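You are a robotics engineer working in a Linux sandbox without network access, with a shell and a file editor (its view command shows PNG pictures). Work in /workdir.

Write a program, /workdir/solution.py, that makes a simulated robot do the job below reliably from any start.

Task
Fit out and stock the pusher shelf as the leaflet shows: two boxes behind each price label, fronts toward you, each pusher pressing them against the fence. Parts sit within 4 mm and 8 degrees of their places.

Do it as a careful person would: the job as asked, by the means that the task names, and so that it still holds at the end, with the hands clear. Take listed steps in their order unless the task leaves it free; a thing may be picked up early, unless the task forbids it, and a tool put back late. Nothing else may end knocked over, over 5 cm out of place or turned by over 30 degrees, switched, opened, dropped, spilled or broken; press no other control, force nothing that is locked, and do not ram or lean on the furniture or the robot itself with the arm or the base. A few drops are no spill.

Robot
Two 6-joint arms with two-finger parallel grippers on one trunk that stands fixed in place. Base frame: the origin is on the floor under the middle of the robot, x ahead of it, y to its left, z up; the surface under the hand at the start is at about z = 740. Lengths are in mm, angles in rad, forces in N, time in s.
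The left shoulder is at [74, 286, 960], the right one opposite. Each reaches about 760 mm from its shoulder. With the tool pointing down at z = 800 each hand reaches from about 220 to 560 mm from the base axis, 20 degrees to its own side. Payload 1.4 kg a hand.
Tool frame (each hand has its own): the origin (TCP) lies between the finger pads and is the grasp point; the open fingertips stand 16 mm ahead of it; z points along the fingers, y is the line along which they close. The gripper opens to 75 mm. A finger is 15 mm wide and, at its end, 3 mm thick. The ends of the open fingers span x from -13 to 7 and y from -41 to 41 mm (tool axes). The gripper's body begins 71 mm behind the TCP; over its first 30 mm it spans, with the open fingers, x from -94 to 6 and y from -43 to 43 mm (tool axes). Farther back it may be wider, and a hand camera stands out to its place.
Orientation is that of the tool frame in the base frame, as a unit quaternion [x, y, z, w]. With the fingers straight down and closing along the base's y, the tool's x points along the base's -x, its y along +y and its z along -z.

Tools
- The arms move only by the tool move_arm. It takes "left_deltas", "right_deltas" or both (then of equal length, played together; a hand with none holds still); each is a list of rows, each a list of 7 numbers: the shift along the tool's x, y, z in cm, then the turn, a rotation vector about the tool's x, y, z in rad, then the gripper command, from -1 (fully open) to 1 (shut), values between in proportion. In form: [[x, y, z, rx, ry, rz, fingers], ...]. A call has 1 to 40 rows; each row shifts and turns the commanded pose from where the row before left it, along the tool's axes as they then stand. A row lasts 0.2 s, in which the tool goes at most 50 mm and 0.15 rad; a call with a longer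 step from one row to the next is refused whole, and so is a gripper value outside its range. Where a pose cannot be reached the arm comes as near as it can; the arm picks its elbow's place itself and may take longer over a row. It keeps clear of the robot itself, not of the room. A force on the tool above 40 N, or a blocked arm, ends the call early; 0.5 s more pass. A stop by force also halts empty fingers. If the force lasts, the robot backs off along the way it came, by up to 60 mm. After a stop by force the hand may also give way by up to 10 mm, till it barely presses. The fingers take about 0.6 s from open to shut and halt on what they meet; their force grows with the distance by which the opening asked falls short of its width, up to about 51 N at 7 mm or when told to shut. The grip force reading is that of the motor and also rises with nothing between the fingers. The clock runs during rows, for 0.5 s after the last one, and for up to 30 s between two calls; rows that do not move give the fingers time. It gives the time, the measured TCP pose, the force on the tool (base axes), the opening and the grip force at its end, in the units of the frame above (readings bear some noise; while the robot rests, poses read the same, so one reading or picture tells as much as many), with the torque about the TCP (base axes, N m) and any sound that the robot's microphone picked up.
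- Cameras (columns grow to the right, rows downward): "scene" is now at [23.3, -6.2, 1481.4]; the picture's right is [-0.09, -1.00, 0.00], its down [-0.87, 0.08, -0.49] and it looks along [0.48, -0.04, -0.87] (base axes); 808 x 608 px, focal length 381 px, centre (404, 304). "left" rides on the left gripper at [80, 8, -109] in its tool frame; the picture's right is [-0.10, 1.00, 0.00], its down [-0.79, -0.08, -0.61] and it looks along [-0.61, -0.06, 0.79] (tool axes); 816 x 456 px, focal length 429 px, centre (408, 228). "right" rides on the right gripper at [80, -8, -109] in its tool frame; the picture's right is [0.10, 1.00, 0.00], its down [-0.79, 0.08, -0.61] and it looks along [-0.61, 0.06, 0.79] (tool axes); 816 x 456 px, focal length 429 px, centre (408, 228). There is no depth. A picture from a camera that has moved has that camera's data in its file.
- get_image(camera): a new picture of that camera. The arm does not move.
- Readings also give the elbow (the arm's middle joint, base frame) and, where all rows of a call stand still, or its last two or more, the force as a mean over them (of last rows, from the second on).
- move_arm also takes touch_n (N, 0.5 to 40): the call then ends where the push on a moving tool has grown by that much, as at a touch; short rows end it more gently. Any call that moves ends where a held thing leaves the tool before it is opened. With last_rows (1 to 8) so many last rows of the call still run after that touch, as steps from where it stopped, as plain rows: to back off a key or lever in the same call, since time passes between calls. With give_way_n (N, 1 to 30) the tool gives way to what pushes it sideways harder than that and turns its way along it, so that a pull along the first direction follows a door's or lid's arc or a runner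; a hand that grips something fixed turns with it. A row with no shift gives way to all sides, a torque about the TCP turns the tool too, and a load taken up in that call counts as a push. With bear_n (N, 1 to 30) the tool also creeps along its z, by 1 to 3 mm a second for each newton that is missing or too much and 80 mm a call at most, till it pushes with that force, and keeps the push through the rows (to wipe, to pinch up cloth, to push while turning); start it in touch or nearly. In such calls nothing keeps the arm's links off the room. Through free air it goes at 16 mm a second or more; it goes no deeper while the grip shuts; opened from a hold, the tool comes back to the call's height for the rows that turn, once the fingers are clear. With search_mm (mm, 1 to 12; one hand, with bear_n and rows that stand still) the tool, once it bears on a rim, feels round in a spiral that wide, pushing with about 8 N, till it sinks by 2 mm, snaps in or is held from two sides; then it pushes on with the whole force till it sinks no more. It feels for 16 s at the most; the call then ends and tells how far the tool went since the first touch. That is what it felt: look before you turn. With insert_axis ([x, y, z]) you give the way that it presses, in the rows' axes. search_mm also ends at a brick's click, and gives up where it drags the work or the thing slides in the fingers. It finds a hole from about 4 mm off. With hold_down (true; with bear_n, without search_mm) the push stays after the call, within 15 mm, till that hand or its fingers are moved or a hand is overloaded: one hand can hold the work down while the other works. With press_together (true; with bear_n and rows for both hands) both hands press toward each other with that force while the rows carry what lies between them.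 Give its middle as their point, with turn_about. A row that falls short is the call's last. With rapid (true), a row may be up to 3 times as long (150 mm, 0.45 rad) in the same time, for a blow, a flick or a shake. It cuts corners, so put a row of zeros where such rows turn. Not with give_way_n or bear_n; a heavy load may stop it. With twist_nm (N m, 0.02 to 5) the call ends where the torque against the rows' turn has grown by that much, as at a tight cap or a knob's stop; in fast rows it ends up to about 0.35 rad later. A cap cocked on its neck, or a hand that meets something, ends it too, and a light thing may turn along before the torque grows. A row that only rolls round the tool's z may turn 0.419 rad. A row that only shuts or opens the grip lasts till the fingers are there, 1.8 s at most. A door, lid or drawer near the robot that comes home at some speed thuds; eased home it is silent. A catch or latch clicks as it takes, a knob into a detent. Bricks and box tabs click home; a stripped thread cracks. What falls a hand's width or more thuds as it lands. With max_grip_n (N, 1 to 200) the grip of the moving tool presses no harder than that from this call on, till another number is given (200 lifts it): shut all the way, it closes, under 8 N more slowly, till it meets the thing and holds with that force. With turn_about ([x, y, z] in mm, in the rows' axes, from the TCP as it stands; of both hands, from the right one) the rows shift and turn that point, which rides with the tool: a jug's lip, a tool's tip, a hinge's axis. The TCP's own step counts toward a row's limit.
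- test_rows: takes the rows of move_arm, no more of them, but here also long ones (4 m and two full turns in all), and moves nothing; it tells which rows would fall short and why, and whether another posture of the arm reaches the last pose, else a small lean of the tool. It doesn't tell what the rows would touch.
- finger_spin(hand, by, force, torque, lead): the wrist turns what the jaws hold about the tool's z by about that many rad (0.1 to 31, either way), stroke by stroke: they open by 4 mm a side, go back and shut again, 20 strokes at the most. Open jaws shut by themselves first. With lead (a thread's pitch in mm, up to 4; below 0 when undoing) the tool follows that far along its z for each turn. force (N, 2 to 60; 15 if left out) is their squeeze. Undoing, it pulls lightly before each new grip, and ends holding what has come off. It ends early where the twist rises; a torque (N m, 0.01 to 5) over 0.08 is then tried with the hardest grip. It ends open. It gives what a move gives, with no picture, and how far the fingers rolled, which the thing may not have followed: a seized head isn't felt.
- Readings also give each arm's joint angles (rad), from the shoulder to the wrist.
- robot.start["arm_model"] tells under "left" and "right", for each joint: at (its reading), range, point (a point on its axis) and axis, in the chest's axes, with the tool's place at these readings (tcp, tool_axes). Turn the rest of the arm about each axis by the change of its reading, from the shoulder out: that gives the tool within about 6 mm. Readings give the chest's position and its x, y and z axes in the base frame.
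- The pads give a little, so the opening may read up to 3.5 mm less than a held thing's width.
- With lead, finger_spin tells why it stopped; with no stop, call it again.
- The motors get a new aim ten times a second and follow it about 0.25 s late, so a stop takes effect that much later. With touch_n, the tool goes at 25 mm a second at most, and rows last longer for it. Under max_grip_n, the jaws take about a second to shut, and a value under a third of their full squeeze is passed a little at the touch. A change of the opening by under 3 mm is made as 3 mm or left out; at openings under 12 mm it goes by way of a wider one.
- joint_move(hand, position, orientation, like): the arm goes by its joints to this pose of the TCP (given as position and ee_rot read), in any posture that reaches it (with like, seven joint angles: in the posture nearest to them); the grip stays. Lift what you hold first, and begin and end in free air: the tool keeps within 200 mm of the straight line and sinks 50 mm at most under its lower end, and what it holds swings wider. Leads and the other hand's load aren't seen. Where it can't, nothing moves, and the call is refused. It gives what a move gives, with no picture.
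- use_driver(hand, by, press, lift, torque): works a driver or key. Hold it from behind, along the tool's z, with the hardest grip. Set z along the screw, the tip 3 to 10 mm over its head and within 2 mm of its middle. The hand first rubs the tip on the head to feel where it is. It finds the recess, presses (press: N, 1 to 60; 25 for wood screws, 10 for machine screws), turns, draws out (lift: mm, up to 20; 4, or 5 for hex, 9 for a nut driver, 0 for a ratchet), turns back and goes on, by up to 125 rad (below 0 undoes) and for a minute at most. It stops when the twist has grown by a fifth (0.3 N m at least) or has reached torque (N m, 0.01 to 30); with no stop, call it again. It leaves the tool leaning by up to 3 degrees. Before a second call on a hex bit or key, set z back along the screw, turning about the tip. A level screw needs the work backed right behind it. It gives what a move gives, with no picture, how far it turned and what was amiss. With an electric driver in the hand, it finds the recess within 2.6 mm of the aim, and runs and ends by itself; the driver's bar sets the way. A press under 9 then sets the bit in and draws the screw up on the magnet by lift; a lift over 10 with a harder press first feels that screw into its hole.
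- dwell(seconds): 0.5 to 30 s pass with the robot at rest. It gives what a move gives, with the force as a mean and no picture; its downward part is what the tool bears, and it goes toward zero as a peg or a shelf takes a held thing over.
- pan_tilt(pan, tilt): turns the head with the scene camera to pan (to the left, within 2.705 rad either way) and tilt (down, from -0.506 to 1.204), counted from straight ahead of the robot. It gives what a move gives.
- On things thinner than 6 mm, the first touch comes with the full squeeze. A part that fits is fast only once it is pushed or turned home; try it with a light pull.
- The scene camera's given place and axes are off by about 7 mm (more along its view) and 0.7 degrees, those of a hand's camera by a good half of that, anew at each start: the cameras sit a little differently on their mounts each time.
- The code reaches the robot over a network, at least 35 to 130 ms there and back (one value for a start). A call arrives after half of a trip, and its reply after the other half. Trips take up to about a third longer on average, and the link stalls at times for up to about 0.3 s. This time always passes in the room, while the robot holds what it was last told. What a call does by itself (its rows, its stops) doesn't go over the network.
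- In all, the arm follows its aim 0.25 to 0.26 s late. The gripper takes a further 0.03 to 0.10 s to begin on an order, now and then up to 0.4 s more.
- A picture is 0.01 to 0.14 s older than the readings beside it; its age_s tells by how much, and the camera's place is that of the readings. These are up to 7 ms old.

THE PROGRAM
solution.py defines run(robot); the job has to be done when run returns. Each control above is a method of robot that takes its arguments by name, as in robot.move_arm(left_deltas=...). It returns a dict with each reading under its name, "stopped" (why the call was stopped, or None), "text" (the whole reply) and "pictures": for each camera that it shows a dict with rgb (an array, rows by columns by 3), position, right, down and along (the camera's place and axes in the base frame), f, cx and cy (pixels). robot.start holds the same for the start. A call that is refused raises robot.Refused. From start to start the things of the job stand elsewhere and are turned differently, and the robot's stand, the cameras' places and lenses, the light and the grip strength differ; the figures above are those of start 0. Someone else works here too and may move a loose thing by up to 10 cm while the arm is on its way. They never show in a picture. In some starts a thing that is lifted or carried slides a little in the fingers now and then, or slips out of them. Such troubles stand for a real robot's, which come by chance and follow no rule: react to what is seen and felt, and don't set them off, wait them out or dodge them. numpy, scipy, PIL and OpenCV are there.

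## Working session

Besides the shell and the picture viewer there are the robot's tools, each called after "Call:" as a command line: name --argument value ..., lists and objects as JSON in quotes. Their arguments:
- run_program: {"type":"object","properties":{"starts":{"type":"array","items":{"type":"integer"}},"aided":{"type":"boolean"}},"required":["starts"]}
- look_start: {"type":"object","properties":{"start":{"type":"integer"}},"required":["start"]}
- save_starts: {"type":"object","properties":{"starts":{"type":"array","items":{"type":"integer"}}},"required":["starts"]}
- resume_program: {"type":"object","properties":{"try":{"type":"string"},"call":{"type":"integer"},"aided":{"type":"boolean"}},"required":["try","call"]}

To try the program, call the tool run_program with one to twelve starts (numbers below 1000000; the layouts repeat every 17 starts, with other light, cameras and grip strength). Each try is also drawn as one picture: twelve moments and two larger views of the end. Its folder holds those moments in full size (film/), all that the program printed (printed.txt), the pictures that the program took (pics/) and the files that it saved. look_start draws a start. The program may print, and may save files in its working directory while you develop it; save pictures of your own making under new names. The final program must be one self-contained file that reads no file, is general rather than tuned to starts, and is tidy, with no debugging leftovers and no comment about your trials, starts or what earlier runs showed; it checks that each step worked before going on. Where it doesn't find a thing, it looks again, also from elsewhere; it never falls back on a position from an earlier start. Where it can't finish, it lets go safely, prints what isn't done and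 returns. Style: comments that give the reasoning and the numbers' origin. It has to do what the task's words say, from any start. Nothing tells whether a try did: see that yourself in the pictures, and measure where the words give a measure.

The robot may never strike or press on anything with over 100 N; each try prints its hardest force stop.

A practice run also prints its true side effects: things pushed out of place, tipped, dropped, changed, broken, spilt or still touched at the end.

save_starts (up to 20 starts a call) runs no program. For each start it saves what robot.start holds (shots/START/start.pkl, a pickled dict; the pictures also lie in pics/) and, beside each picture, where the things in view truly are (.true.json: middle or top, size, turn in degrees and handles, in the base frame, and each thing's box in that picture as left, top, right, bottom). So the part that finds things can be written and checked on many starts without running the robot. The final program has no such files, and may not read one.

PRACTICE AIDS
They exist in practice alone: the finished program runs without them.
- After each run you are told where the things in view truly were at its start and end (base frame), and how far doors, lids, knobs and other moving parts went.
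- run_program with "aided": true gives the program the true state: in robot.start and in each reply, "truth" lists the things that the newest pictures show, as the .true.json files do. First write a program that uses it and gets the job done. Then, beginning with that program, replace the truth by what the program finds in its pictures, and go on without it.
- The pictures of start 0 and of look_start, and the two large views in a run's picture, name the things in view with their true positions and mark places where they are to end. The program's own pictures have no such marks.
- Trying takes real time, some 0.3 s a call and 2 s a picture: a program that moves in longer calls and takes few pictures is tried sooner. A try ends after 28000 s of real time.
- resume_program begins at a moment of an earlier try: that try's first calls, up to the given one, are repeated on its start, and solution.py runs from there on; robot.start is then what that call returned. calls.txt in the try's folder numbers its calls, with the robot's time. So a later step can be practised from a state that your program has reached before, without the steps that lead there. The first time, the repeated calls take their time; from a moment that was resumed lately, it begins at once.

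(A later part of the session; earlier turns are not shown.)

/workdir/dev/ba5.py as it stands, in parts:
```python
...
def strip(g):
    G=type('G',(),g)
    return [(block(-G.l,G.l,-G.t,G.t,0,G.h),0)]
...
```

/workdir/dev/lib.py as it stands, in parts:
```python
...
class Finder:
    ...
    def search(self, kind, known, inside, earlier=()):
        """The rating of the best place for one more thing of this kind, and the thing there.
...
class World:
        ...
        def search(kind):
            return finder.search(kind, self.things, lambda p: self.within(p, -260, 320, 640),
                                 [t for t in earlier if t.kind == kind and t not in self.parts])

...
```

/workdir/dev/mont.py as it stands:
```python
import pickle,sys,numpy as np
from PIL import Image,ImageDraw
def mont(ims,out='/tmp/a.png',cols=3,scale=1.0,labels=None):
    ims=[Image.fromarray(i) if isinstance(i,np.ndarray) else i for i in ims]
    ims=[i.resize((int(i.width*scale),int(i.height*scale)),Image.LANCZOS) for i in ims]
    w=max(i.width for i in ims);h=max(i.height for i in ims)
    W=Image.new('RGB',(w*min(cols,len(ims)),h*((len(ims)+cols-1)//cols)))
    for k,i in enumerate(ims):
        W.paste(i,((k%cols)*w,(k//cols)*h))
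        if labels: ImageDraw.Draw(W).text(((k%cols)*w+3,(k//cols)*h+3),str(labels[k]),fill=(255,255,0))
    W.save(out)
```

```bash
cd /workdir; cat src/g_job.py | tail -n +341
```

```text
            # Any higher, the trailing end could get over the top of the next lane's box.
            self.glide(arm, at(off - 8, 0, rim + 6), step=12)
            self.creep(arm, at(off - 8, 0, rim - 12))
            fitted = self.watch(arm)
            note("peck", off - 8, 0, entry.ends().ravel())
            if entry.entered()[0]:
                self.creep(arm, at(off + 3, 0, rim - 11), 2)
                self.creep(arm, at(off + 3, 0, rim - 15, True), 2)
                bent = fitted > self.watch(arm)
                note("levelled", entry.ends().ravel(), bent)
                if entry.entered().all() and not bent:
                    break
            off += 5 if entry.entered()[0] else -5
            arm.relax()
            self.glide(arm, shift(z=12) @ arm.T)
        else:
            raise Trouble(f"the {kind} box did not find its way in")
        self.creep(arm, at(off, 0, 10, True), 2)
        # Low down the arm reaches farther.
        T, relief = stop.ends @ inv(arm.grip), Relief(self.world.solids(without=arm.held))
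        free = (arm.room(shift(z=10) @ T) > 0.05) & (relief.gap(T, hand_points(round(arm.opening))) > 0)
        if free.any():
            entry.seat = stop.ends[free.argmax()]
            self.glide(arm, at(off, 0, 9, True), step=6)
        arm.settle(at(off, 0, 7, True), 1, 0.5, 2)
        self.glide(arm, at(off, 0, -5, True), step=4)
        self.watch(arm)
        note("down", entry.ends().ravel())
        check(entry.ends()[:, 2].max() < 8, f"the {kind} box did not go all the way down")

    def plan(self, things, goals):
        """The cheapest first carry toward a goal for any of these things: its planner, hand, grip and stop; or None."""
        world, least, best = self.world, np.inf, None
        for thing in things:
            planner = Planner(self.arms, thing, world.solids(without=thing), world.ground)
            leg = planner.first_leg(goals, least)
            if leg and leg[0] < least:
                least, best = leg[0], (planner, *leg[1:])
        return best

    def carry(self, kind, goals, home):
        """Bring a loose thing of this kind to one of the goals, or at least a stage nearer.
        One that lies askew on the shelf goes first."""
        spare = [t for t in self.world.parts if t.item == kind and not t.home]
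        loose = [t for t in spare if t.kind == kind]
        leg = self.plan([t for t in loose if t.on_shelf] or loose, goals)
        if not leg:
            return self.rescue(min(spare, key=lambda t: t in loose))
        planner, arm, grip, stop = leg
        thing = planner.thing
        note("leg", arm.name, kind, show(thing.T), show(grip.T), grip.slant, "goal" if stop in goals else "relay", show(stop.T))
        if not thing.on_shelf:
            self.source = thing.T
        try:
            self.take(arm, thing, grip, planner.opening(arm, grip)[0])
            if stop not in goals:
                return self.set_down(arm, stop)
            self.bring(arm, stop)
            check(not arm.swung, f"the {kind} has swung round in the fingers")
            if kind in LANES:
                self.lower_box(arm, stop)
                thing.home = home
                # One that leans toward the robot falls back on its foot.
                middle = put(thing.T, thing.shape.low * [0, 1, 0]) + thing.shape.high[1] * self.world.shelf.T[:3, 0]
                self.let_go(arm, standing(*middle[:2], yaw_of(stop.T), TABLE + DECK))
                match, _ = self.sight(arm, thing).found[thing]
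                note("placed", tw(inv(stop.ends[0]) @ thing.T), match)
                check(match > 0.3, f"the {kind} box does not stand in its lane")
            else:
                self.seat_part(arm, stop)
                thing.home = home
                self.let_go(arm, stop.T)
                check(self.seated(arm, thing, stop.T), f"the {kind} does not sit right")
        except Trouble:
            thing.home, thing.inspected = None, False
            arm.mishaps[grip] += 1
            raise

    def hand_over(self, giver, stop):
        """Hold the fallen strip out to the other hand, which takes it by its thickness and sets it down upright."""
        self.bring(giver, stop)
        strip, taker = giver.held, self.arms[giver.side > 0]
        upright = strip.T @ shift(0, strip.shape.low[1], strip.shape.high[2] / 2) @ turn(0, -np.pi / 2)
        # The two hands' fingers are clear of each other from 80 mm apart.
        grips = [g for g in grips_for("strip") if abs(g.T[0, 3] - inv(giver.grip)[0, 3]) > 80]
        costs = reach_costs(taker, upright[None], [g.T for g in grips], 0)[0] + [g.cost for g in grips]
        check(costs.min() < np.inf, "the other hand can't reach the strip")
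        grip = grips[costs.argmin()]
        T = upright @ grip.T
        note("hand over", giver.name, show(inv(giver.grip)), show(grip.T), show(stop.T))
        taker.open_to(grip.width + PICK_PLAY[0])
        self.travel(taker, taker.joints_for(T @ shift(z=-60)))
        self.glide(taker, T)
        taker.settle(T)
        taker.open_to(0, max_grip_n=200)
        taker.play(taker.still(2))
        taken = abs(taker.opening - grip.width) < 3.5
        note("   taken", taken, taker.opening, tw(inv(T) @ taker.T))
        if taken:
            giver.held, giver.load, taker.load = None, 0.0, giver.load
            strip.become("strip", taker.T @ inv(grip.T))
        leaver = giver if taken else taker
        leaver.open_to(50)
        leaver.move(leaver.T @ shift(z=-60))
        check(taken, "the other hand missed the strip")
        taker.hold(strip, inv(grip.T), grip.release)
        self.put_back(taker)

    def rescue(self, thing):
        """Bring a thing that has been dropped back on its foot, or first to where there is room to
        take it. The next look round shows how it has ended up."""
        check(thing.item == "strip" or thing.kind != thing.item, f"no {thing.item} is within reach")
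        planner = Planner(self.arms, thing, self.world.solids(without=thing), self.world.ground)
        goals, self.source, thing.inspected = meetings(), thing.T, False
        if thing.kind == "fallen strip" and (leg := planner.first_leg(goals, np.inf)):
            _, arm, grip, stop = leg
            note("leg", arm.name, thing.kind, show(thing.T), show(grip.T), "goal" if stop in goals else "relay", show(stop.T))
            self.take(arm, thing, grip, planner.opening(arm, grip)[0])
            return self.hand_over(arm, stop) if stop in goals else self.set_down(arm, stop)
        plan = thing.item in LANES and planner.tipping(thing.T) or planner.dragging()
        check(plan, f"no room to stand the {thing.item} up")
        arm, way = plan
        note("stroke", arm.name, show(thing.T), show(way[0]), way[-1][:3, 3] - way[0][:3, 3])
        arm.open_to(0)
        self.go(arm, hover(arm, thing.T @ way[0], RISE)[0])
        check(self.sight(arm, thing).found[thing][0] > MATCHED, f"the {thing.item} is not where it was")
        self.glide(arm, thing.T @ way[0])
        arm.settle(thing.T @ way[0])
        self.glide(arm, *thing.T @ way[1:], step=4)
        arm.relax()
        self.glide(arm, hover(arm, arm.T, RISE)[0])

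    def shove(self, lane, distance, overrun):
        """Move a pusher by this distance with shut fingers."""
        world, pusher = self.world, self.world.pushers[lane]
        fixed = Relief(STAND + solids_of(t for t in world.things if t is not pusher and t not in world.boxes_in(lane)))
        planner = Planner(self.arms, pusher, world.solids(without=pusher), world.ground)
        # A shallower hold is less sure, but lets the hand lean farther over the boxes.
        plan = planner.shove(distance, overrun, fixed, 20) or planner.shove(distance, overrun, fixed, 12)
        check(plan, "the pusher is out of reach")
        arm, start, mark = plan
        along = world.shelf.T[:3, 0] * np.sign(distance)
        arm.open_to(0)
        self.go(arm, hover(arm, start, 35)[0])
        self.sight(arm)
        self.glide(arm, start)
        arm.settle(start, 1.5, 1, 2)
        for _ in range(4):
            self.glide(arm, mark, step=12)
            note("shove", arm.name, tw(inv(pose(mark[:3, 3])) @ pose(arm.T[:3, 3]))[:3])
            if (mark - arm.T)[:3, 3] @ along < 2:
                break
        if distance > 0:
            arm.relax()
        pusher.T = world.pusher_at(lane, PUSHER_LOCK if distance > 0 else stocked_travel(lane))
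        self.glide(arm, pose(-12 * along) @ arm.T, hover(arm, pose(-12 * along) @ arm.T, 35)[0])


def stocked_travel(lane):
    """How far back two boxes that stand against the fence hold their pusher."""
    return FENCE_FACE + 4 * SHAPES[lane].high[1] - SHAPES["pusher"].low[0] - PUSHER_X


# ------------------------------------------------------------------ the job

class Job(Worker):

    def __init__(self, robot):
        super().__init__(robot)
        self.head_error = pose()                # the head camera's true pose in its given one
        self.tries = collections.Counter()      # per step

    def filled(self, home):
        return any(t.home == home for t in self.world.parts)

    def stock(self, lane, home):
        world = self.world
        for box in world.parts:
            # One that has slipped out of the fingers into its place may stay there.
            T = inv(world.shelf.T) @ box.T
            in_place = box.on_shelf and abs(T[1, 3] - LANES[lane]) < 6 and T[1, 0] < -0.99
            if box.kind == lane and in_place and not box.home:
                box.home = home
                return
        self.carry(lane, lane_goals(world.shelf, lane, world.boxes_in(lane)), home)

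    def release(self, lane):
        """Pull a pusher off its lock, and see that it has pressed the boxes against the fence.
        Print on the lids passes for edges, so the back box has to match better there than where it was."""
        world = self.world
        back, _, _ = moving = [*world.boxes_in(lane), world.pushers[lane]]
        stayed = [Thing(t.kind, t.T, spread(1, 0.5)) for t in moving]
        others = [t for t in world.things if t not in moving]
        # At the end of its reach the finger may come down 10 mm farther back than meant.
        self.shove(lane, -26 - 6 * min(self.tries[f"release the {lane} pusher"] - 1, 2), -20)
        self.survey()
        check(world.travel(lane) < PUSHER_LOCK - 6, "the pusher is still locked")
        for view in self.side_views(self.nearer_arm(back.T[:3, 3]), back):
            (match, count), rival = view.found[back], fit(view, stayed, others + stayed, (2, 1.2, 0.7))[0][0]
            note("released", match, count, rival)
            if count > 30 and match > max(rival + 0.1, 0.42):
                return
        for thing, old in zip(moving, stayed):
            thing.T = old.T
        raise Trouble("the boxes have not moved up to the fence")

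    def stages_left(self):
        """What the leaflet shows and is not done yet, stage by stage: the names of each stage's
        steps, and what does them. Within a stage the order is free."""
        world = self.world

        def fitting(kind, seats):
            return {name: functools.partial(self.carry, kind, seat_goals(world.shelf, kind, y), name)
                    for name, y in seats.items() if not self.filled(name)}

        # The middle lane comes first, while the hand can still lean over the outer ones.
        rows = [{f"{row} {lane} box": functools.partial(self.stock, lane, f"{row} {lane} box")
                 for lane in ("tea", "plaster", "rose") if not self.filled(f"{row} {lane} box")}
                for row in ("front", "back")]
        unfilled = [lane for lane in LANES if len(world.boxes_in(lane)) < 2]
        locks = {f"lock the {lane} pusher": functools.partial(self.shove, lane, PUSHER_LOCK + 2 - world.travel(lane), 4)
                 for lane in unfilled if world.travel(lane) < PUSHER_LOCK - 6}
        releases = {f"release the {lane} pusher": functools.partial(self.release, lane)
                    for lane in LANES if lane in unfilled or world.travel(lane) > stocked_travel(lane) + 4}
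        stages = [fitting("divider", {f"divider {k + 1}": y for k, y in enumerate(POCKET_YS)}),
                  fitting("fence", {"fence": 0}), fitting("strip", {"price strip": 0}), locks, *rows, releases]
        return list(filter(None, stages))

    def survey(self):
        self.park(self.arms)
        view = View(self.robot.get_image(camera="scene")["pictures"]["scene"])
        view.T, view.C = view.given @ self.head_error, spread(2, 0.2) if self.world else view.C
        view.hidden = view.cover(STAND[:1] + [s for arm in self.arms for s in arm.solids()], 3)
        finder = Finder(view)
        self.world = self.world or World(finder)
        self.world.survey(finder)
        self.head_error = inv(view.given) @ view.T
        return view

    def find_shelf(self):
        """The first look. With the head straight and tilted by 1 rad, the whole table is in view."""
        for arm in self.arms:
            arm.swing(course(arm, arm.q, PARK))
        for pan, tilt in ((0, 1.0), (0.2, 0.85), (-0.2, 0.85), (0, 1.15), (0, 0.7)):
            self.robot.pan_tilt(pan=pan, tilt=tilt)
            with contextlib.suppress(Trouble):
                self.survey()
                break
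        check(self.world, "the shelf and its leaflet are not in sight")
        self.robot.pan_tilt(pan=0, tilt=1.0)

    def look_round(self):
        for arm in self.arms:
            if not arm.calibrated:
                self.calibrate(arm)
        self.survey()
        self.account_for_parts()

    def recover(self, last):
        """Put back what a hand holds, and lift the hands clear."""
        for arm in self.arms:
            if arm.held and last:
                self.put_below(arm)
            elif arm.held:
                arm.relax()
                arm.move(hover(arm, arm.T, RISE)[0])
                self.put_back(arm)
            elif np.abs(arm.q - PARK).max() > 0.15:
                arm.relax()
                arm.open_to(max(arm.opening + 10, 20))
                arm.move(hover(arm, arm.T, RISE)[0])

    def attempt(self, name, action):
        """Whether an action has worked. After trouble, the hands are made free for the next one."""
        for k in range(5):
            try:
                self.recover(k == 4) if k else action()
                return k == 0
            except (Trouble, self.robot.Refused) as trouble:
                print(f"{name}: {trouble}")
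        return False

    def work(self):
        """Each round looks afresh and takes a step of the first stage that is not done, so one that
        has failed is tried again. One that keeps failing lets the others of its stage go first."""
        self.find_shelf()
        tries = self.tries
        while max(tries.values(), default=0) < 12 and not any(arm.held for arm in self.arms):
            if not self.attempt("looking round", self.look_round):
                tries["looking round"] += 4
            elif stages := self.stages_left():
                name = min(stages[0], key=lambda name: tries[name] // 5)
                note("STEP", name)
                tries[name] += 1
                self.attempt(name, stages[0][name])
            else:
                return


def run(robot):
    job = Job(robot)
    try:
        job.work()
        job.park(job.arms)
    except (Trouble, robot.Refused) as trouble:
        print(f"Stopped: {trouble}")
    left = [name for stage in job.stages_left() for name in stage] if job.world else ["everything"]
    print("Not done: " + ", ".join(left) if left else "The shelf is fitted out and stocked.")
```

```bash
cd /workdir; cat src/e_planning.py
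```

```text
# ------------------------------------------------------------------ room to move

TIGHT, ROOMY, WIDE = 1, 6, 14                   # clearances: the least, the wanted, and in travel


def skin(solids, gap=7):
    """Points along the edges of eight-cornered solids, and more thinly over their faces."""
    points = []
    for corners in solids:
        cube = corners.reshape(2, 2, 2, 3)
        counts = [int(np.linalg.norm(np.diff(cube, axis=k), axis=-1).max() / gap) + 1 for k in range(3)]
        index = np.indices(np.add(counts, 1)).reshape(3, -1).T
        outer = ((index == 0) | (index == counts)).sum(1)
        share = (index / counts)[(outer > 1) | ((outer == 1) & ((index % 3 == 0).sum(1) > 1))]
        weights = np.stack([1 - share, share], -1)
        points.append(np.einsum("ni,nj,nk,ijkc->nc", *weights.swapaxes(0, 1), cube))
    return np.vstack(points)


@functools.cache
def hand_points(opening):
    return skin(hand_solids(opening))


@functools.cache
def own_points(kind):
    return skin([block(*zip(s.min(0), s.max(0))) for s in SHAPES[kind].solids])


def solids_of(things):
    return [put(t.T, s) for t in things for s in t.shape.solids]


class Relief:
    """Heights of solids that stand on the table, grown by a clearance. What is clear of them
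    can also rise straight up."""

    CORNER, CELLS = np.array([-100, -850]), np.array([1100, 1700])      # a cell is 1 mm wide

    def __init__(self, solids):
        height = np.full(self.CELLS, TABLE, np.float32)
        for corners in solids:
            cells = self.cells(corners)
            low, high = cells.min(0), cells.max(0) + 1
            inside = cv2.fillConvexPoly(np.zeros(high - low, np.uint8),
                                        cv2.convexHull((cells - low)[:, ::-1].astype(np.int32)), 1) > 0
            faces = ConvexHull(corners).equations
            faces = faces[faces[:, 2] > 0.3]
            xy = self.CORNER + low + np.argwhere(inside)
            top = (-(xy @ faces[:, :2].T + faces[:, 3]) / faces[:, 2]).min(1)
            patch = height[low[0]:high[0], low[1]:high[1]]
            patch[inside] = np.maximum(patch[inside], top)
        self.heights = {c: cv2.dilate(height, np.ones((2 * c + 1,) * 2)) for c in (TIGHT, ROOMY, WIDE)}

    def cells(self, points):
        return (points[..., :2] - self.CORNER + 0.5).astype(int).clip(0, self.CELLS - 1)

    def gap(self, T, points, clearance=TIGHT):
        """For each pose, how high the lowest of its points stays above the relief."""
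        P = put_all(T, points)
        at = self.cells(P)
        return (P[..., 2] - self.heights[clearance][at[..., 0], at[..., 1]]).min(-1)


# The robot's own stand: its plate, the post of the head and the feet of the arms.
STAND = [block((-80, 160), (-425, 425), (TABLE, 895)), block((-80, 0), (-45, 45), (TABLE, 1500))]
STAND += [block((0, 125), (300 * s - 60, 300 * s + 60), (TABLE, 1000)) for s in (-1, 1)]


def detours(arm, q):
    """Postures above q by which a move can leave it or come to it."""
    T = links(arm.side, q)[3]
    out = T[:3, 3] * [1, 1, 0] - [60, 300 * arm.side, 0]
    out /= np.linalg.norm(out)
    found = [q]
    for up in (40, 90, 160):
        for back in (0, 15, 35, 60, 100, -40):
            raised = solve_joints(arm.side, pose(np.array([0, 0, up]) - back * out) @ T)
            if joint_room(raised) > 0.03:
                found.append(raised)
                break
    return found + [q - [0, angle, 0, 0, 0, 0] for angle in (0.2, 0.45)]


def outside(ground, points):
    """How far points lie outside the part of the table that is known to be there."""
    rim = ConvexHull(ground).equations
    return (points[..., :2] @ rim[:, :2].T + rim[:, 2]).max(-1)


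def course(arm, a, b):
    """Closely spaced postures from a to b. Going evenly in the joints stays within their ranges,
    but takes a held thing round in a bow and tilts it, so that goes straight where it can."""
    shares = np.linspace(0, 1, int(np.abs(b - a).sum() / 0.03) + 2)
    even = a + (b - a) * shares[:, None]
    if not arm.held:
        return even
    T = links(arm.side, even)[3] @ arm.grip
    ends, yaws = T[[0, -1]], np.unwrap(yaw_of(T))[[0, -1]]
    leans = turn(2, -yaws) @ pose(R=ends[:, :3, :3])
    line = np.c_[1 - shares, shares] @ np.c_[ends[:, :3, 3], yaws]
    T = pose(line[:, :3]) @ turn(2, line[:, 3]) @ np.array([blend(*leans, share) for share in shares])
    straight = solve_joints(arm.side, T @ inv(arm.grip))
    possible = joint_room(straight).min() > min(joint_room(even).min() - 0.01, 0.03)
    return straight if possible and np.abs(np.diff(straight, axis=0)).max() < 0.1 else even


def route(arm, goal, points, relief, ground):
    """Courses that take the points of hand and load to the goal posture, or None. Only near its
    two ends may the way come closer to things than the wide clearance. If it can be done, a held
    thing stays upright and above the table: should it slip out, it then lands there on its foot."""
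    ends = np.array([arm.true_links(q)[3] for q in (arm.q, goal)])
    # Where the hand now is, it may well seem to touch what it has just left; it must not get deeper.
    least = min(relief.gap(ends[0], points) - 1, 0)

    def clear(a, b):
        T = arm.true_links(course(arm, a, b))[3]
        far = np.minimum(*(np.abs((T - end)[:, :2]).dot([150, 150, 150, 1]).max(1) for end in ends)) > 25
        return ((relief.gap(T, points) > (least if a is arm.q else 0)).all()
                and (relief.gap(T[far], points, WIDE) > (30 if arm.held else WIDE)).all())

    def cost(way):
        length = np.linalg.norm(np.diff(way, axis=0), axis=1).sum()
        if not arm.held:
            return length
        T = arm.true_links(np.vstack([course(arm, a, b) for a, b in zip(way, way[1:])]))[3] @ arm.grip
        return length + max(outside(ground, T[:, :3, 3]).max(), 0) / 10 + 30 * (1 - T[:, 2, 2].min())

    starts = [q for q in detours(arm, arm.q) if clear(arm.q, q)]
    goals = [q for q in detours(arm, goal) if clear(q, goal)]
    ways = []
    for a, b in itertools.product(starts, goals):
        # Half way it may pass higher, or farther from the stand, where a long thing has room to turn.
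        half = (a + b) / 2
        outward = solve_joints(arm.side, shift(x=100) @ links(arm.side, half)[3])
        ways += [[a, *middle, b] for middle in ([], [half - [0, 0.3, 0, 0, 0, 0]], [outward])]
    for way in sorted(ways, key=lambda way: cost([arm.q, *way, goal])):
        if joint_room(np.array(way)).min() > -0.02 and all(map(clear, way, way[1:])):
            return [course(arm, a, b) for a, b in zip([arm.q] + way, way + [goal]) if a is not b]
    return None


def looks_at(arm, target, distances):
    """Reachable tool poses whose camera has the target in the part of its picture that the
    fingers leave free."""
    ray = arm.mount[:3, :3] @ [0, -0.27, 0.96]
    T = np.array([pose(target) @ turn(2, yaw * DEG) @ turn(1, -tilt * DEG) @ turn(0, roll * DEG) @ DOWN
                  @ pose(-arm.mount[:3, 3] - distance * ray)
                  for yaw in range(-180, 180, 20) for tilt in (-20, 0, 15, 30)
                  for roll in (-30, -15, 0, 15, 30) for distance in distances])
    return T[arm.room(T) > 0.1]


# ------------------------------------------------------------------ choosing grips

# Ways to pinch: quarter turns from closing across the thickness, the width between the pads,
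# offsets along the thing, and the height of the TCP. Fence and strip are taken high, so that the
# fingertips stay above the shelf's walls and the fingers' thick part above the dividers.
# A soap box swings in the fingers unless it is held over its middle.
PINCHES = {
    "divider": [(0, 2.9, (0, 25, 50), 49)],
    "fence": [(0, 3.6, range(0, 100, 10), 44)],
    "strip": [(0, 10.8, range(0, 100, 15), 30)],
    "fallen strip": [(0, 30, (30, 45, 60), 18.5)],
    "rose": [(0, 42, (0,), 66)],
    "tea": [(0, 42, (0,), 66)],
    "plaster": [(0, 40, (0, 12), 74), (1, 66, (0,), 76)],
}
PICK_PLAY = (26, 14, 5)                         # by how much the fingers open beyond the width
RISE = 45                                       # lifts the fingertips clear of any of these things
RELAY_COST = 6                                  # of setting a thing down on the way, as against awkward grips
CROSSING_COST = 4.5                             # of reaching over the middle lane, whose boxes hide the shelf
TIP = 15                                        # from the TCP to the fingertips

# A fallen box is too wide for the fingers, but a fingertip that presses on the edge above its foot
# and draws outward levers it up. Pressed more than 9 mm from the edge, it slides instead. The way of
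# the tip, inward and up from that edge: above, 12 N deep for the soft arm, outward, and away.
TIPPING = [(7, 8), (7, -28), (-35, -30), (-60, -20)]


class Grip:
    """The tool's pose in a thing's axes as it takes hold (`take`) and once the thing lies flat
    between the pads (`T`). The two differ for a slanted pinch, which lengthens the reach: it has
    one pad over a top edge and the other fingertip against a face."""

    def __init__(self, kind, quarters, width, offset, height, tilt, slant=0):
        top = SHAPES[kind].high[2]
        self.width, self.tilt, self.slant, self.depth = width, tilt, slant, top - height + TIP - 0.55 * abs(slant)
        self.edge = turn(2, quarters * np.pi / 2) @ shift(offset, np.sign(slant) * width / 2, top)
        self.take, self.T, self.span = self.pose_at(slant), self.pose_at(0), self.span_at(slant)
        self.release = max(width + (8 if width > 20 else 4), 13)     # the gripper skips narrower ones
        self.cost = (offset / (12 if kind in LANES else 45)) ** 2 + (tilt / 30) ** 2 + abs(slant) / 4 + quarters % 2

    def span_at(self, slant):
        return (self.width + self.depth * np.sin(np.abs(slant) * DEG)) / np.cos(slant * DEG)

    def pose_at(self, slant):
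        between = shift(0, -np.sign(self.slant) * self.span_at(slant) / 2, TIP - self.depth)
        return self.edge @ turn(0, slant * DEG) @ between @ turn(1, -self.tilt * DEG) @ DOWN

    def held_at(self, opening):
        """The tool's pose on the thing; the opening tells how much of a slant is left."""
        slants = np.linspace(0, self.slant, 36)
        return self.pose_at(slants[np.abs(self.span_at(slants) - opening).argmin()])


@functools.cache
def grips_for(kind, awkward=False):
    """Awkward grips, slanted or off the middle, only serve to bring a box to a better place."""
    slants, shares = ((0, 10, 15, 20, 25, 30, 35, 40), (0.35, 0.7)) if awkward else ((0,), ())

    def both_ways(values):
        return sorted({s * v for v in values for s in (-1, 1)})

    return [Grip(kind, quarters + half, width, offset, height, tilt, slant)
            for quarters, width, offsets, height in PINCHES[kind] for half in (0, 2)
            for offset in both_ways([*offsets, *np.multiply(shares, SHAPES[kind].high[quarters])])
            for tilt in (-30, -25, -20, -10, 0, 10, 20, 30, 40, 50) for slant in both_ways(slants)]


def hover(arm, T, rise, astride=False):
    """Tool poses above T, and the lean (degrees) that they need to stay in reach, or inf.
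    Fingers that are astride a thing have to come and go in the plane of their pads."""
    leans = np.array([0, 6, 12, 18])
    T = T[..., None, :, :]
    up = [0, 0, 1] - astride * T[..., :3, 1] * T[..., 2:3, 1]
    up *= rise / np.linalg.norm(up, axis=-1, keepdims=True)
    above = pose(T[..., :3, 3] + up, (turn(1, -leans * DEG) @ T)[..., :3, :3])
    reached = arm.room(above) > 0.05
    first = reached.argmax(-1)
    return (np.take_along_axis(above, first[..., None, None, None], -3)[..., 0, :, :],
            np.where(reached.any(-1), leans[first], np.inf))


class Stop:
    """A pose T at which a thing is left; the hand comes to it from `rise` above and `beyond`
    farther from the robot. A box is slid on from there to the first of the `ends` that the hand
    can get to. `side` tells which arm should serve it."""

    def __init__(self, T, rise=RISE, beyond=0, cost=0.0, exact=False, ends=None, side=0, crossing=CROSSING_COST):
        self.T, self.rise, self.beyond, self.exact, self.ends = T, rise, beyond, exact, ends
        self.costs = {name: cost + (crossing if side == -SIDE[name] else 0) for name in SIDE}


def reach_costs(arm, poses, holds, rise, exact=False, astride=False):
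    """Cost of each tool pose on a thing (columns) at each pose of it (rows); inf where out of reach."""
    T = poses[:, None] @ np.array(holds)
    room = arm.room(T)
    cost = np.full(room.shape, np.inf)
    ok = room > 0.06
    cost[ok] = 0.15 / room[ok] + hover(arm, T[ok], rise, astride)[1] * (1000 if exact else 0.15)
    return np.where(cost < 100, cost, np.inf)


class Planner:
    """Finds how to bring one thing to a goal among the others, by way of the table if it has to
    change hands or be turned further than a wrist can."""

    def __init__(self, arms, thing, others, ground):
        self.arms, self.thing, self.ground = arms, thing, ground
        self.others, self.itself = Relief(others), Relief(solids_of([thing]))

    def access(self, arm, T, rise, opening, astride=False):
        """Cost of the closeness to other things on the way down to T; inf if the hand touches."""
        above = hover(arm, T, rise, astride)[0]
        way, points = np.array([blend(T, above, k) for k in (0, 0.3, 0.6, 1)]), hand_points(round(opening))
        if self.others.gap(way, points).min() < 2:
            return np.inf
        return 2 * (self.others.gap(way, points, ROOMY).min() < 10)

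    def opening(self, arm, grip):
        """The widest opening with which the hand gets astride the thing and nothing else, and its cost."""
        T = self.thing.T @ grip.take
        for k, play in enumerate(PICK_PLAY):
            opening = min(grip.span + play, 75)
            # The widest is worth having only if it leaves a few mm to other things too.
            shutting = [hand_points(round(width)) for width in np.arange(grip.span + 3, opening + 9 * (k == 0), 5)]
            if self.itself.gap(T, hand_points(round(opening))) > 2 and all(self.others.gap(T, p) > 0 for p in shutting):
                cost = self.access(arm, T, RISE, opening, True) + k ** 4
                if cost < np.inf:
                    return opening, cost
        return 0, np.inf

    def leaving(self, arm, grip, stop):
        """Cost of letting go at a stop."""
        if self.itself.gap(self.thing.T @ grip.T, hand_points(60)) < 2:
            return np.inf
        return self.access(arm, stop.T @ grip.T, stop.rise, grip.release)

    def ways(self, grips, stops=None):
        """The cheapest (cost, arm, grip, stop) to let go at one of the stops; without stops, to
        take the thing where it is."""
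        found, holds = [], [g.T if stops else g.take for g in grips]
        places = stops or [Stop(self.thing.T)]
        for arm in self.arms:
            costs = np.vstack([reach_costs(arm, s.T[None], holds, s.rise, s.exact, not stops) + s.costs[arm.name]
                               for s in places])
            costs += [g.cost + arm.mishaps[g] for g in grips]
            done = set()
            for k in np.argsort(costs, None)[:np.isfinite(costs).sum()]:
                stop, grip = places[k // len(grips)], grips[k % len(grips)]
                if grip not in done and len(done) < 200:
                    extra = self.leaving(arm, grip, stop) if stops else self.opening(arm, grip)[1]
                    if extra < np.inf:
                        found.append((costs.flat[k] + extra, arm, grip, stop))
                        done.add(grip)
        return sorted(found, key=lambda way: way[0])

    def spots(self):
        """Free poses on the part of the table that is known to be there."""
        low, high = self.ground.min(0), self.ground.max(0)
        T = standing(*np.mgrid[low[0]:high[0]:22, low[1]:high[1]:40, 0:2 * np.pi:np.pi / 8].reshape(3, -1))
        shape = self.thing.shape
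        foot = block(*zip(shape.low[:2], shape.high[:2]), [0])
        T = T[outside(self.ground, put_all(T, foot)).max(1) < 0]
        base = skin([block(*zip(shape.low[:2] - 8, shape.high[:2] + 8), (0, 1))])
        return T[in_parts(lambda part: self.others.gap(part, base, ROOMY), T) > -1]

    def resting_place(self, arm, hold, wish):
        """A stop on the table near the wished pose for the thing as it is held, or None."""
        spots = np.vstack([wish[None], self.spots()])
        costs = reach_costs(arm, spots, [hold], RISE)[:, 0] + np.abs(spots - wish)[:, :2].dot([1, 1, 0, 0.02]).sum(1)
        for k in np.argsort(costs)[:min(np.isfinite(costs).sum(), 500)]:
            if self.access(arm, spots[k] @ hold, RISE, arm.release) < np.inf:
                return Stop(spots[k])
        return None

    def first_leg(self, goals, limit):
        """The cost of getting to one of the goals, and the hand, grip and stop of the first carry
        toward it, or None. No way by the table is sought that would cost more than the limit."""
        grips = grips_for(self.thing.kind)
        takes, gives = self.ways(grips), self.ways(grips, goals)
        if not takes and self.thing.kind in LANES:
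            takes = self.ways(grips_for(self.thing.kind, awkward=True))
        direct = [(a[0] + b[0], *b[1:]) for a in takes for b in gives if a[1:3] == b[1:3]]
        best = min(direct, key=lambda way: way[0], default=None)
        limit = min(limit, best[0]) if best else limit
        if takes and gives and limit > takes[0][0] + gives[0][0] + RELAY_COST:
            return self.relay(takes, gives, limit) or best
        return best

    def relay(self, takes, gives, limit):
        """The cost, hand and grip among `takes`, and the spot on the table, that best lead on to `gives`."""
        spots = self.spots()
        legs = [np.hstack([reach_costs(way[1], spots, [way[2].T], RISE) + way[0] for way in ways[:60]])
                for ways in (takes, gives)]
        # Clearance is dear to work out, so it is added only for the pair that looks best so far.
        checked = [np.zeros(leg.shape, bool) for leg in legs]
        for _ in range(1500):
            total = legs[0].min(1) + legs[1].min(1) + RELAY_COST
            if not len(total) or total.min() >= limit:
                break
            at = total.argmin()
            pair = [leg[at].argmin() for leg in legs]
            if all(c[at, k] for c, k in zip(checked, pair)):
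                return total[at], *takes[pair[0]][1:3], Stop(spots[at])
            for leg, c, k, ways in zip(legs, checked, pair, (takes, gives)):
                if not c[at, k]:
                    _, arm, grip, _ = ways[k]
                    leg[at, k] += self.access(arm, spots[at] @ grip.T, RISE, min(grip.width + PICK_PLAY[0], 75))
                    c[at, k] = True
        return None

    def shove(self, distance, overrun, fixed, depth):
        """The hand and the two tool poses between which its shut fingers move a pusher by this
        distance along its track, or None. The fingertips reach `depth` down its plate. The soft arm
        has to be sent beyond the mark, and springs on by up to `overrun` when the pusher gives.
        `fixed` is the relief without the boxes that go along with the pusher."""
        lean, aside, roll = np.mgrid[0:51:7, -60:61:15, -105:106:35].reshape(3, -1) * DEG
        tip = self.thing.T @ shift(z=self.thing.shape.high[2] - depth)
        T = tip @ turn(1, -lean) @ turn(0, aside) @ turn(2, roll) @ DOWN @ shift(z=-TIP)
        points, backs, sign = hand_points(0), np.arange(6, 44, 2), np.sign(distance)
        clear = np.array([self.itself.gap(shift(-sign * b) @ T, points, ROOMY) > 0 for b in backs])
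        free = clear & [self.others.gap(shift(-sign * b) @ T, points) > 1 for b in backs]
        back = backs[free.argmax(0)]
        starts = shift(-sign * back) @ T
        ends = shift(distance + sign * (ROOMY - backs[clear.argmax(0)])) @ T
        # The farther back the tips have to stay, the more of a ramp the finger is to the plate's edge.
        costs = np.where(free.any(0), back / 4 + 2 * (lean ** 2 + aside ** 2), np.inf)
        found = []
        for arm in self.arms:
            reach = costs + np.maximum(*(reach_costs(arm, poses, [pose()], 35)[:, 0]
                                         for poses in (starts, shift(overrun) @ ends)))
            for k in np.argsort(reach)[:min(np.isfinite(reach).sum(), 150)]:
                way = np.array([blend(starts[k], ends[k], share) for share in np.linspace(0, 1, 12)])
                if self.others.gap(way, points, ROOMY).min() > 4:
                    found.append((reach[k], arm, starts[k], ends[k]))
                    break
                if fixed.gap(way, points).min() > 1:
                    touching = (self.others.gap(way, points) < 1).sum()
                    found.append((reach[k] + 5 + touching, arm, starts[k], ends[k]))
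        return min(found, key=lambda way: way[0])[1:] if found else None

    def stroke(self, T, path, yaws):
        """The hand, and its poses in the axes of a fallen thing at T, that take the tip of the shut
        fingers along a path, or None. They turn their thin side toward the yaw, and lean that way."""
        angles = itertools.product(yaws, range(0, 41, 10), range(-45, 46, 15), (0, 180))
        yaw, lean, aside, roll = np.transpose(list(angles)) * DEG
        hands = turn(2, yaw) @ turn(0, lean) @ turn(1, aside) @ turn(2, roll) @ DOWN @ shift(z=-TIP)
        ways = pose(path) @ hands[:, None]
        costs = np.array([reach_costs(arm, (T @ ways).reshape(-1, 4, 4), [pose()], RISE).reshape(len(ways), -1).max(1)
                          for arm in self.arms]) + ((lean / DEG - 25) / 15) ** 2 + (aside / DEG / 30) ** 2
        for k in np.argsort(costs, None)[:np.isfinite(costs).sum()]:
            if self.others.gap(T @ ways[k % len(ways)], hand_points(0), ROOMY).min() > 2:
                return self.arms[k // len(ways)], ways[k % len(ways)]
        return None

    def tipping(self, T):
        """The stroke that tips a box, which lies at T, back on its foot, or None."""
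        shape = self.thing.shape
        upright = T @ shift(y=shape.low[1]) @ turn(0, np.pi / 2) @ shift(y=shape.high[1] + 5)
        if self.others.gap(upright, own_points(self.thing.kind)) < 0:
            return None
        return self.stroke(T, [(0, shape.low[1] + inward, shape.high[2] + up) for inward, up in TIPPING], [0])

    def dragging(self):
        """The stroke that drags a fallen thing by its middle to the nearest place where there is
        room to stand it up, or None. A fingertip holds better on it than it does on the table."""
        thing, top = self.thing, self.thing.shape.high[2]
        points = own_points(thing.kind)
        core = points - 4 * np.sign(points) * [1, 1, 0]         # it may be touching something
        for distance, angle in itertools.product(range(40, 260, 25), np.arange(16) * np.pi / 8):
            along = np.array([np.cos(angle), np.sin(angle), 0])
            path = np.linspace(0, distance, 10)[:, None] * along
            T, ends = thing.T @ pose(path), thing.T @ pose([path[-1], path[-1] - 25 * along])    # it may lag
            if (outside(self.ground, T[-1, :3, 3]) < 0 and self.others.gap(T, core).min() > -1
                    and self.others.gap(ends, points, WIDE).min() > -1
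                    and (thing.item == "strip" or all(map(self.tipping, ends)))
                    and (found := self.stroke(thing.T, path[::3] + [0, 0, top], (0, 90, 180, 270)))):
                # The soft arm presses with about 6 N when sent 16 mm too deep, and then trails by as much.
                arm, way = found
                return arm, pose([[0, 0, 8], [0, 0, -16], 16 * along - [0, 0, 16]]) @ way[[0, 0, -1]]
        return None


def meetings():
    """Where a hand may hold a fallen strip out to the other: above the pushers, midway between the
    arms, and with its top edge raised half way toward the other hand. Both can reach all of these."""
    return [Stop(standing(340, 0, (90 + side * yaw) * DEG, 890) @ turn(0, np.pi / 4), 0, side=side, crossing=np.inf)
            for side in SIDE.values() for yaw in (30, 60, 90, 120)]


def seat_goals(shelf, kind, y=0):
    """Where a part sits in the shelf. Dividers and the fence fit either way round. Each is brought
    down on the side of its seat that is away from the pushers, which stand only 3 mm from the fence."""
    x, yaws, beyond = {"divider": (POCKET_X, (0, 180), 8), "fence": (FENCE_X, (-90, 90), -14),
                       "strip": (RIB_X, (-90,), -5)}[kind]
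    return [Stop(shelf.T @ standing(x, y, yaw * DEG, FLOOR), 30, beyond, exact=True) for yaw in yaws]


def lane_goals(shelf, kind, boxes):
    """Where a box may be lowered into its lane, behind the fence or the boxes that are there. At the
    end of the arm's reach it leans toward the robot, far less than the 24 degrees at which it would
    tip. It then ends farther back, in the way of the next box or of the finger that frees the pusher."""
    half, height = SHAPES[kind].high[1:]
    # The fingers pass above the fence, but need 14 mm between two boxes.
    front, barrier, slack = FENCE_FACE + 3, FLOOR + SHAPES["fence"].high[2] - DECK, 5
    for box in boxes:
        front, barrier, slack = put(inv(shelf.T) @ box.T, box.shape.corners)[:, 0].max() + 14, height, 10
    backs, leans = np.transpose(sorted((gap + barrier * np.sin(lean * DEG), lean)
                                       for lean in (0, 4, 8, 12, 15) for gap in (0, 4, 9, 13, 17)))
    T = shelf.T @ shift(front + backs, LANES[kind], DECK) @ turn(1, -leans * DEG) @ standing(half, 0, -np.pi / 2, 0)
    costs, side = (backs / slack) ** 2 + leans / 6, {"rose": 1, "tea": 0, "plaster": -1}[kind]
    return [Stop(T[k], 64, 0, costs[k], True, T[:k + 1], side) for k in range(len(T))]
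```

```bash
cd /workdir; cat src/b_shapes.py
```

```text
# ------------------------------------------------------------------ shapes

def block(x, y, z):
    return np.array(list(itertools.product(x, y, z)), float)


def across(outline, y):
    """Prism from an outline in x and z."""
    return np.array([(x, side, z) for x, z in outline for side in y], float)


class Shape:
    """A union of convex solids, each given by its corners. Faces of one tint that lie flush
    show no edge between them."""

    def __init__(self, solids, tints=None):
        planes, first, edges, tint, count = [], [], [], [], 0
        for k, corners in enumerate(solids):
            faces = ConvexHull(corners).equations
            faces = faces[np.unique(faces.round(4) + 0.0, axis=0, return_index=True)[1]]
            on = (np.abs(corners @ faces[:, :3].T + faces[:, 3]) < 1e-3).astype(int)
            edges += list(np.argwhere(np.triu(on @ on.T >= 2, 1)) + count)
            first.append(len(planes))
            planes += list(faces)
            tint += [tints[k] if tints else 0] * len(faces)
            count += len(corners)
        self.solids, self.corners = solids, np.vstack(solids)
        self.planes, self.first, self.edges, self.tint = map(np.array, (planes, first, edges, tint))
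        spans = np.abs(np.diff(self.corners[self.edges], axis=1)[:, 0])
        self.lengthwise = spans[:, 0] > 0.9 * np.linalg.norm(spans, axis=1)
        self.owner = np.searchsorted(self.first, np.arange(len(planes)), "right") - 1
        self.low, self.high = self.corners.min(0), self.corners.max(0)

    def hit(self, origin, rays):
        """How far along each ray the shape is met (inf: not at all), and on which face."""
        depth, face = np.full(len(rays), np.inf), np.zeros(len(rays), int)
        a, b = ((bound - origin) / (rays + 1e-12) for bound in (self.low - 1, self.high + 1))
        near = np.nonzero(np.minimum(a, b).max(1) < np.maximum(a, b).min(1))[0]
        if len(near):
            slope = rays[near] @ self.planes[:, :3].T + 1e-12
            reach = -(self.planes[:, :3] @ origin + self.planes[:, 3]) / slope
            inward = np.where(slope < 0, reach, -np.inf)
            enter = np.maximum.reduceat(inward, self.first, 1)
            leave = np.minimum.reduceat(np.where(slope > 0, reach, np.inf), self.first, 1)
            enter[(enter > leave) | (enter < 0)] = np.inf
            depth[near] = enter.min(1)
            face[near] = np.where(self.owner == enter.argmin(1)[:, None], inward, -np.inf).argmax(1)
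        return depth, face


# The kit's measures come from fitting these shapes to close pictures from all sides.
# Shelf axes: x away from the robot, y to the left, the origin on the table.
FLOOR, DECK = 10.0, 22.0                        # heights of the slots' floor and of the lanes
POCKET_X, POCKET_YS = 74, (163, 37, -89, -163)
FENCE_X, RIB_X = -19.2, -41.15
FENCE_FACE = FENCE_X + 1.8                      # where the boxes' fronts end up
LANES = {"rose": 100, "tea": -26, "plaster": -126}   # as the price labels read from the left
PUSHER_X, PUSHER_LOCK = -7.65, 134.5            # its plate at rest, and its way to the lock


def shelf_shape():
    wide, high = (-179.2, 179.2), (FLOOR, DECK)
    solids = [block((-48, 166.7), wide, (0, FLOOR)),
              block((RIB_X - 1, RIB_X + 1), (-160, 160), (FLOOR, 26.8))]
    solids += [block(x, wide, high) for x in ((-31.2, -26.4), (-12, -9.1), (156.7, 166.7))]
    solids += [block((-26.4, -12), (170.6 * s, 179.2 * s), high) for s in (-1, 1)]
    rims = [wide[1]] + [y + 9.4 * s for y in POCKET_YS for s in (1, -1)] + [wide[0]]
    solids += [block((-9.1, 156.7), rims[k:k + 2], high) for k in range(0, 10, 2)]
    tracks = [block((-7, 153.7), (y - 5.9, y + 5.9), (DECK - 1, DECK + 0.05)) for y in LANES.values()]
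    return Shape(solids + tracks, [0] * len(solids) + [1] * 3)


def pusher_shape():
    angles = (np.arange(8) + 0.5) * np.pi / 4
    spring = across(np.c_[15.45 + 12.1 * np.cos(angles), 39.5 + 12.1 * np.sin(angles)], (-10, 10))
    return Shape([block((-2.35, 2.35), (-21.4, 21.4), (23, 93.7)),
                  block((2.35, 31.35), (-15.9, 15.9), (23, 26.8)), spring], [0, 0, 1])


def slab(length, thickness, z):
    return block((-length / 2, length / 2), (-thickness / 2, thickness / 2), z)


# Loose things stand on z = 0 with their length along x; a printed front faces their -y.
SHAPES = {
    "shelf": shelf_shape(),
    "pusher": pusher_shape(),
    "leaflet": Shape([np.array([(x, y + back, z) for x in (-211, 211) for back in (0, 1)
                                for y, z in ((-84.4, 1), (66, 263))], float)]),
    "divider": Shape([slab(163, 16, (0, 12)),
                      across([(-80, 12), (80, 12), (80, 50), (66, 66), (-66, 66), (-80, 50)],
                             (-1.45, 1.45))]),
    "fence": Shape([slab(340, 12, (0, 12)), slab(340, 3.6, (12, 46))]),
    "strip": Shape([slab(328, 10.8, (0, 30))]),
    "rose": Shape([slab(118, 42, (0, 82))]),
    "tea": Shape([slab(118, 42, (0, 82))]),
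    "plaster": Shape([slab(66, 40, (0, 90))]),
    # What has fallen flat lies with its foot toward its -y.
    "fallen strip": Shape([slab(328, 30, (0, 10.8))]),
    "fallen rose": Shape([slab(118, 82, (0, 42))]),
    "fallen tea": Shape([slab(118, 82, (0, 42))]),
    "fallen plaster": Shape([slab(66, 90, (0, 40))]),
}

# How things go in: the height of the rim above their seat, the height below which an end is surely
# in (the soft arm's readings sink up to 6 mm into what they press on), 1 if the ends go inside the
# rim and -1 if over it, and the pitch (degrees) that keeps one end above the rim as the other enters.
SEATS = {"divider": (12, 6.5, 1, 5.5), "fence": (12, 6.5, 1, 2.8), "strip": (17, 7.5, -1, 3.2),
         "rose": (54, 48.5, 1, 8), "tea": (54, 48.5, 1, 8), "plaster": (54, 48.5, 1, 13)}

# Sections of a finger from the tip up: z, x range, y range outward from the pad's tip.
FINGER = [(14.8, (-5.6, 6.5), (0, 2.8)), (-12.1, (-29.3, 6.6), (0.8, 7.5)),
          (-48, (-52, 6.8), (1.9, 22.3)), (-63, (-92, 6.8), (2.3, 22.5))]


def finger_solids(opening):
    solids = []
    for s in (-1, 1):
        rings = [block(x, s * (opening / 2 + np.array(y)), [z]) for z, x, y in FINGER]
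        solids += [np.vstack(rings[k:k + 2]) for k in range(3)]
    return solids


def hand_solids(opening):
    """Fingers, their slides, the gripper's body, its motor and the camera on its stick."""
    half = opening / 2 + 23
    return finger_solids(opening) + [
        block((-94, 7), (-half, half), (-72, -54)), block((-94, 6), (-43, 43), (-101, -71)),
        block((-78, -10), (-34, 34), (-170, -101)), block((-10, 75), (-14, 14), (-128, -112)),
        block((68, 108), (-24, 24), (-140, -98))]


class Thing:
    """A shape at a pose T. C is the covariance of a twist in its own axes; None: it is fixed."""

    def __init__(self, kind, T, C=None, shape=None):
        self.kind, self.T, self.C, self.shape = kind, T, C, shape or SHAPES[kind]
        self.item = kind.removeprefix("fallen ")                # what it is, however it lies
        self.home = None                        # the step that has put it in its place
        self.inspected = False                  # whether a hand's camera has confirmed place and front

    def become(self, kind, T):
        self.kind, self.shape, self.T = kind, SHAPES[kind], T

    @property
    def on_shelf(self):
        return self.T[2, 3] > TABLE + FLOOR / 2
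```

```bash
cd /workdir; for r in runs/0[3-4]*; do grep -h -n "released" $r/printed.txt 2>/dev/null | sed "s|^|$(basename $r) |"; done > /tmp/rel.txt; wc -l /tmp/rel.txt; head -3 /tmp/rel.txt; python3 - <<'E'
import re
for l in open('/tmp/rel.txt'):
    m=re.search(r'released (\S+) (\S+) (\S+)',l)
    if not m: continue
    a,c,b=map(float,m.groups())
    if not (c>30 and a>max(b+0.1,0.42)): print(l.strip())
E
```

```text
0 /tmp/rel.txt
```

```bash
cd /workdir; ls runs/044_start145/pics | tail -32 | tr '\n' ' '; cat runs/044_start145/printed.txt | tail -20; cat dev/pics.sh; cat dev/flip.py | head -60
```

```text
408_right.json 408_right.png 414_left.json 414_left.png 419_right.json 419_right.png 424_left.json 424_left.png 429_right.json 429_right.png 436_scene.json 436_scene.png 439_right.json 439_right.png 444_left.json 444_left.png 449_right.json 449_right.png 454_left.json 454_left.png 460_right.json 460_right.png 464_right.json 464_right.png 469_left.json 469_left.png 475_right.json 475_right.png 481_left.json 481_left.png 486_right.json 486_right.png fence: the fence has slipped out of the fingers
looking round: not found standing on the table: fence
looking round: not found standing on the table: fence
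looking round: not found standing on the table: fence
Not done: fence, price strip, lock the rose pusher, lock the tea pusher, lock the plaster pusher, front tea box, front plaster box, front rose box, back tea box, back plaster box, back rose box, release the rose pusher, release the tea pusher, release the plaster pusher
#!/bin/bash
# pics.sh [run dir or ''] glob [cols] [scale]
d=${1:-$(ls -d /workdir/runs/* | tail -1)}
cd $d; python3 -c "
import sys,glob;sys.path.insert(0,'/workdir/dev')
from mont import mont
from PIL import Image
f=sorted(sum((glob.glob(g) for g in '$2'.split()),[]));mont([Image.open(x).convert('RGB') for x in f],cols=${3:-2},scale=${4:-1},labels=f)"

import random
def truth_near(job, name, point, camera="scene"):
    job.robot.get_image(camera=camera)
    return min((t for t in SPY.truth if t["name"] == name), key=lambda t: np.linalg.norm(np.array(t["centre"][:2]) - point[:2]), default=dict(centre=0, yaw=0, tilt=-1))

def lay(job, box):
    """Let a box go at a tilt, at a random free place. Returns where it should lie."""
    w, kind = job.world, box.kind
    arm = job.arms[0]
    planner = Planner([arm], box, w.solids(without=box), w.ground)
    gs = [g for g in grips_for(kind) if not g.T[0, 1] ** 2 > 0.5]; takes = planner.ways(gs)
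    check(takes, "no take")
    T2, H = box.shape.high[1], box.shape.high[2]
    X = w.shelf.T[0, 3]
    both, EASY = None, random.random() < 0.5
    for _ in range(4000):
        angle = random.choice((-38, 38)); half = T2 * -np.sign(angle)
        upright = standing(random.uniform(X - 170, 680), random.uniform(0, 470), random.uniform(0, 2 * np.pi))
        lying = upright @ shift(y=half + np.sign(half) * (H / 2 + 10))
        if planner.others.gap(lying, own_points("fallen " + kind), WIDE) < -1 or planner.others.gap(upright, own_points(kind), WIDE) < -1: continue
        if put(lying, own_points("fallen " + kind))[:, 0].min() < X - 195 or put(upright, own_points(kind))[:, 0].min() < X - 195: continue
        ghost = Thing("fallen " + kind, lying @ turn(2, np.pi * (half < 0)))
        planner.thing = ghost
        possible = bool(planner.tipping(ghost.T)) == EASY or _ > 3000 and planner.tipping(ghost.T)
        planner.thing = box
        if not possible: continue
        spot = Stop(upright @ shift(y=half, z=2) @ turn(0, angle * DEG) @ shift(y=-half))
        gives = [g for g in planner.ways(gs, [spot]) if arm.room(spot.T @ g[2].T @ shift(z=-50)) > 0.1 and planner.others.gap(spot.T @ g[2].T @ shift(z=np.array([0, -25, -50])), hand_points(60), ROOMY).min() > 3
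                 and arm.true_links(arm.joints_for(spot.T @ g[2].T @ shift(z=-50)))[2][1, 3] < 560]
        both = [(a[0] + b[0], *b[1:]) for a in takes for b in gives if a[1:3] == b[1:3]]
        if both: break
    check(both, "nowhere")
    _, _, grip, _ = min(both, key=lambda x: x[0])
    job.source = box.T
    job.take(arm, box, grip, planner.opening(arm, grip)[0]); job.bring(arm, spot)
    job.glide(arm, arm.tool_for(spot.T), step=8); arm.settle(arm.tool_for(spot.T))
    box.T, arm.held, arm.load = upright @ shift(y=half), None, 0
    arm.open_to(60); job.glide(arm, arm.T @ shift(z=-50), step=8)
    job.park([arm])
    global LAID
    LAID = lying @ turn(2, np.pi * (half < 0))
    print("laid", EASY, kind, "front up" if half > 0 else "back up", show(LAID)[[0, 1, 5]].round())

def run(robot):
    global SPY
    SPY = Spy(robot)
    job = Job(SPY); job.find_shelf(); job.attempt("look", job.look_round)
    w = job.world
    for n in range(4):
        box = random.choice([t for t in w.parts if t.kind in LANES and t.T[0, 3] < 600])
        if not job.attempt("lay", lambda: lay(job, box)):
            job.attempt("look", job.look_round); continue
        for k in range(5):
            if not job.attempt("look", job.look_round): break
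            fallen = [t for t in w.parts if t.kind != t.item and t.item == box.item]
            true = [(t["centre"], t["yaw"], t["tilt"]) for t in (job.robot.get_image(camera="scene"), SPY.truth)[1] if t.get("tilt", 0) > 5 and t["name"] != "leaflet"]
            print("  ", SPY.calls, len(fallen), [t[2] for t in true])
            if not fallen: break
            if not job.attempt("up", lambda: job.rescue(fallen[0])) and k: break
```

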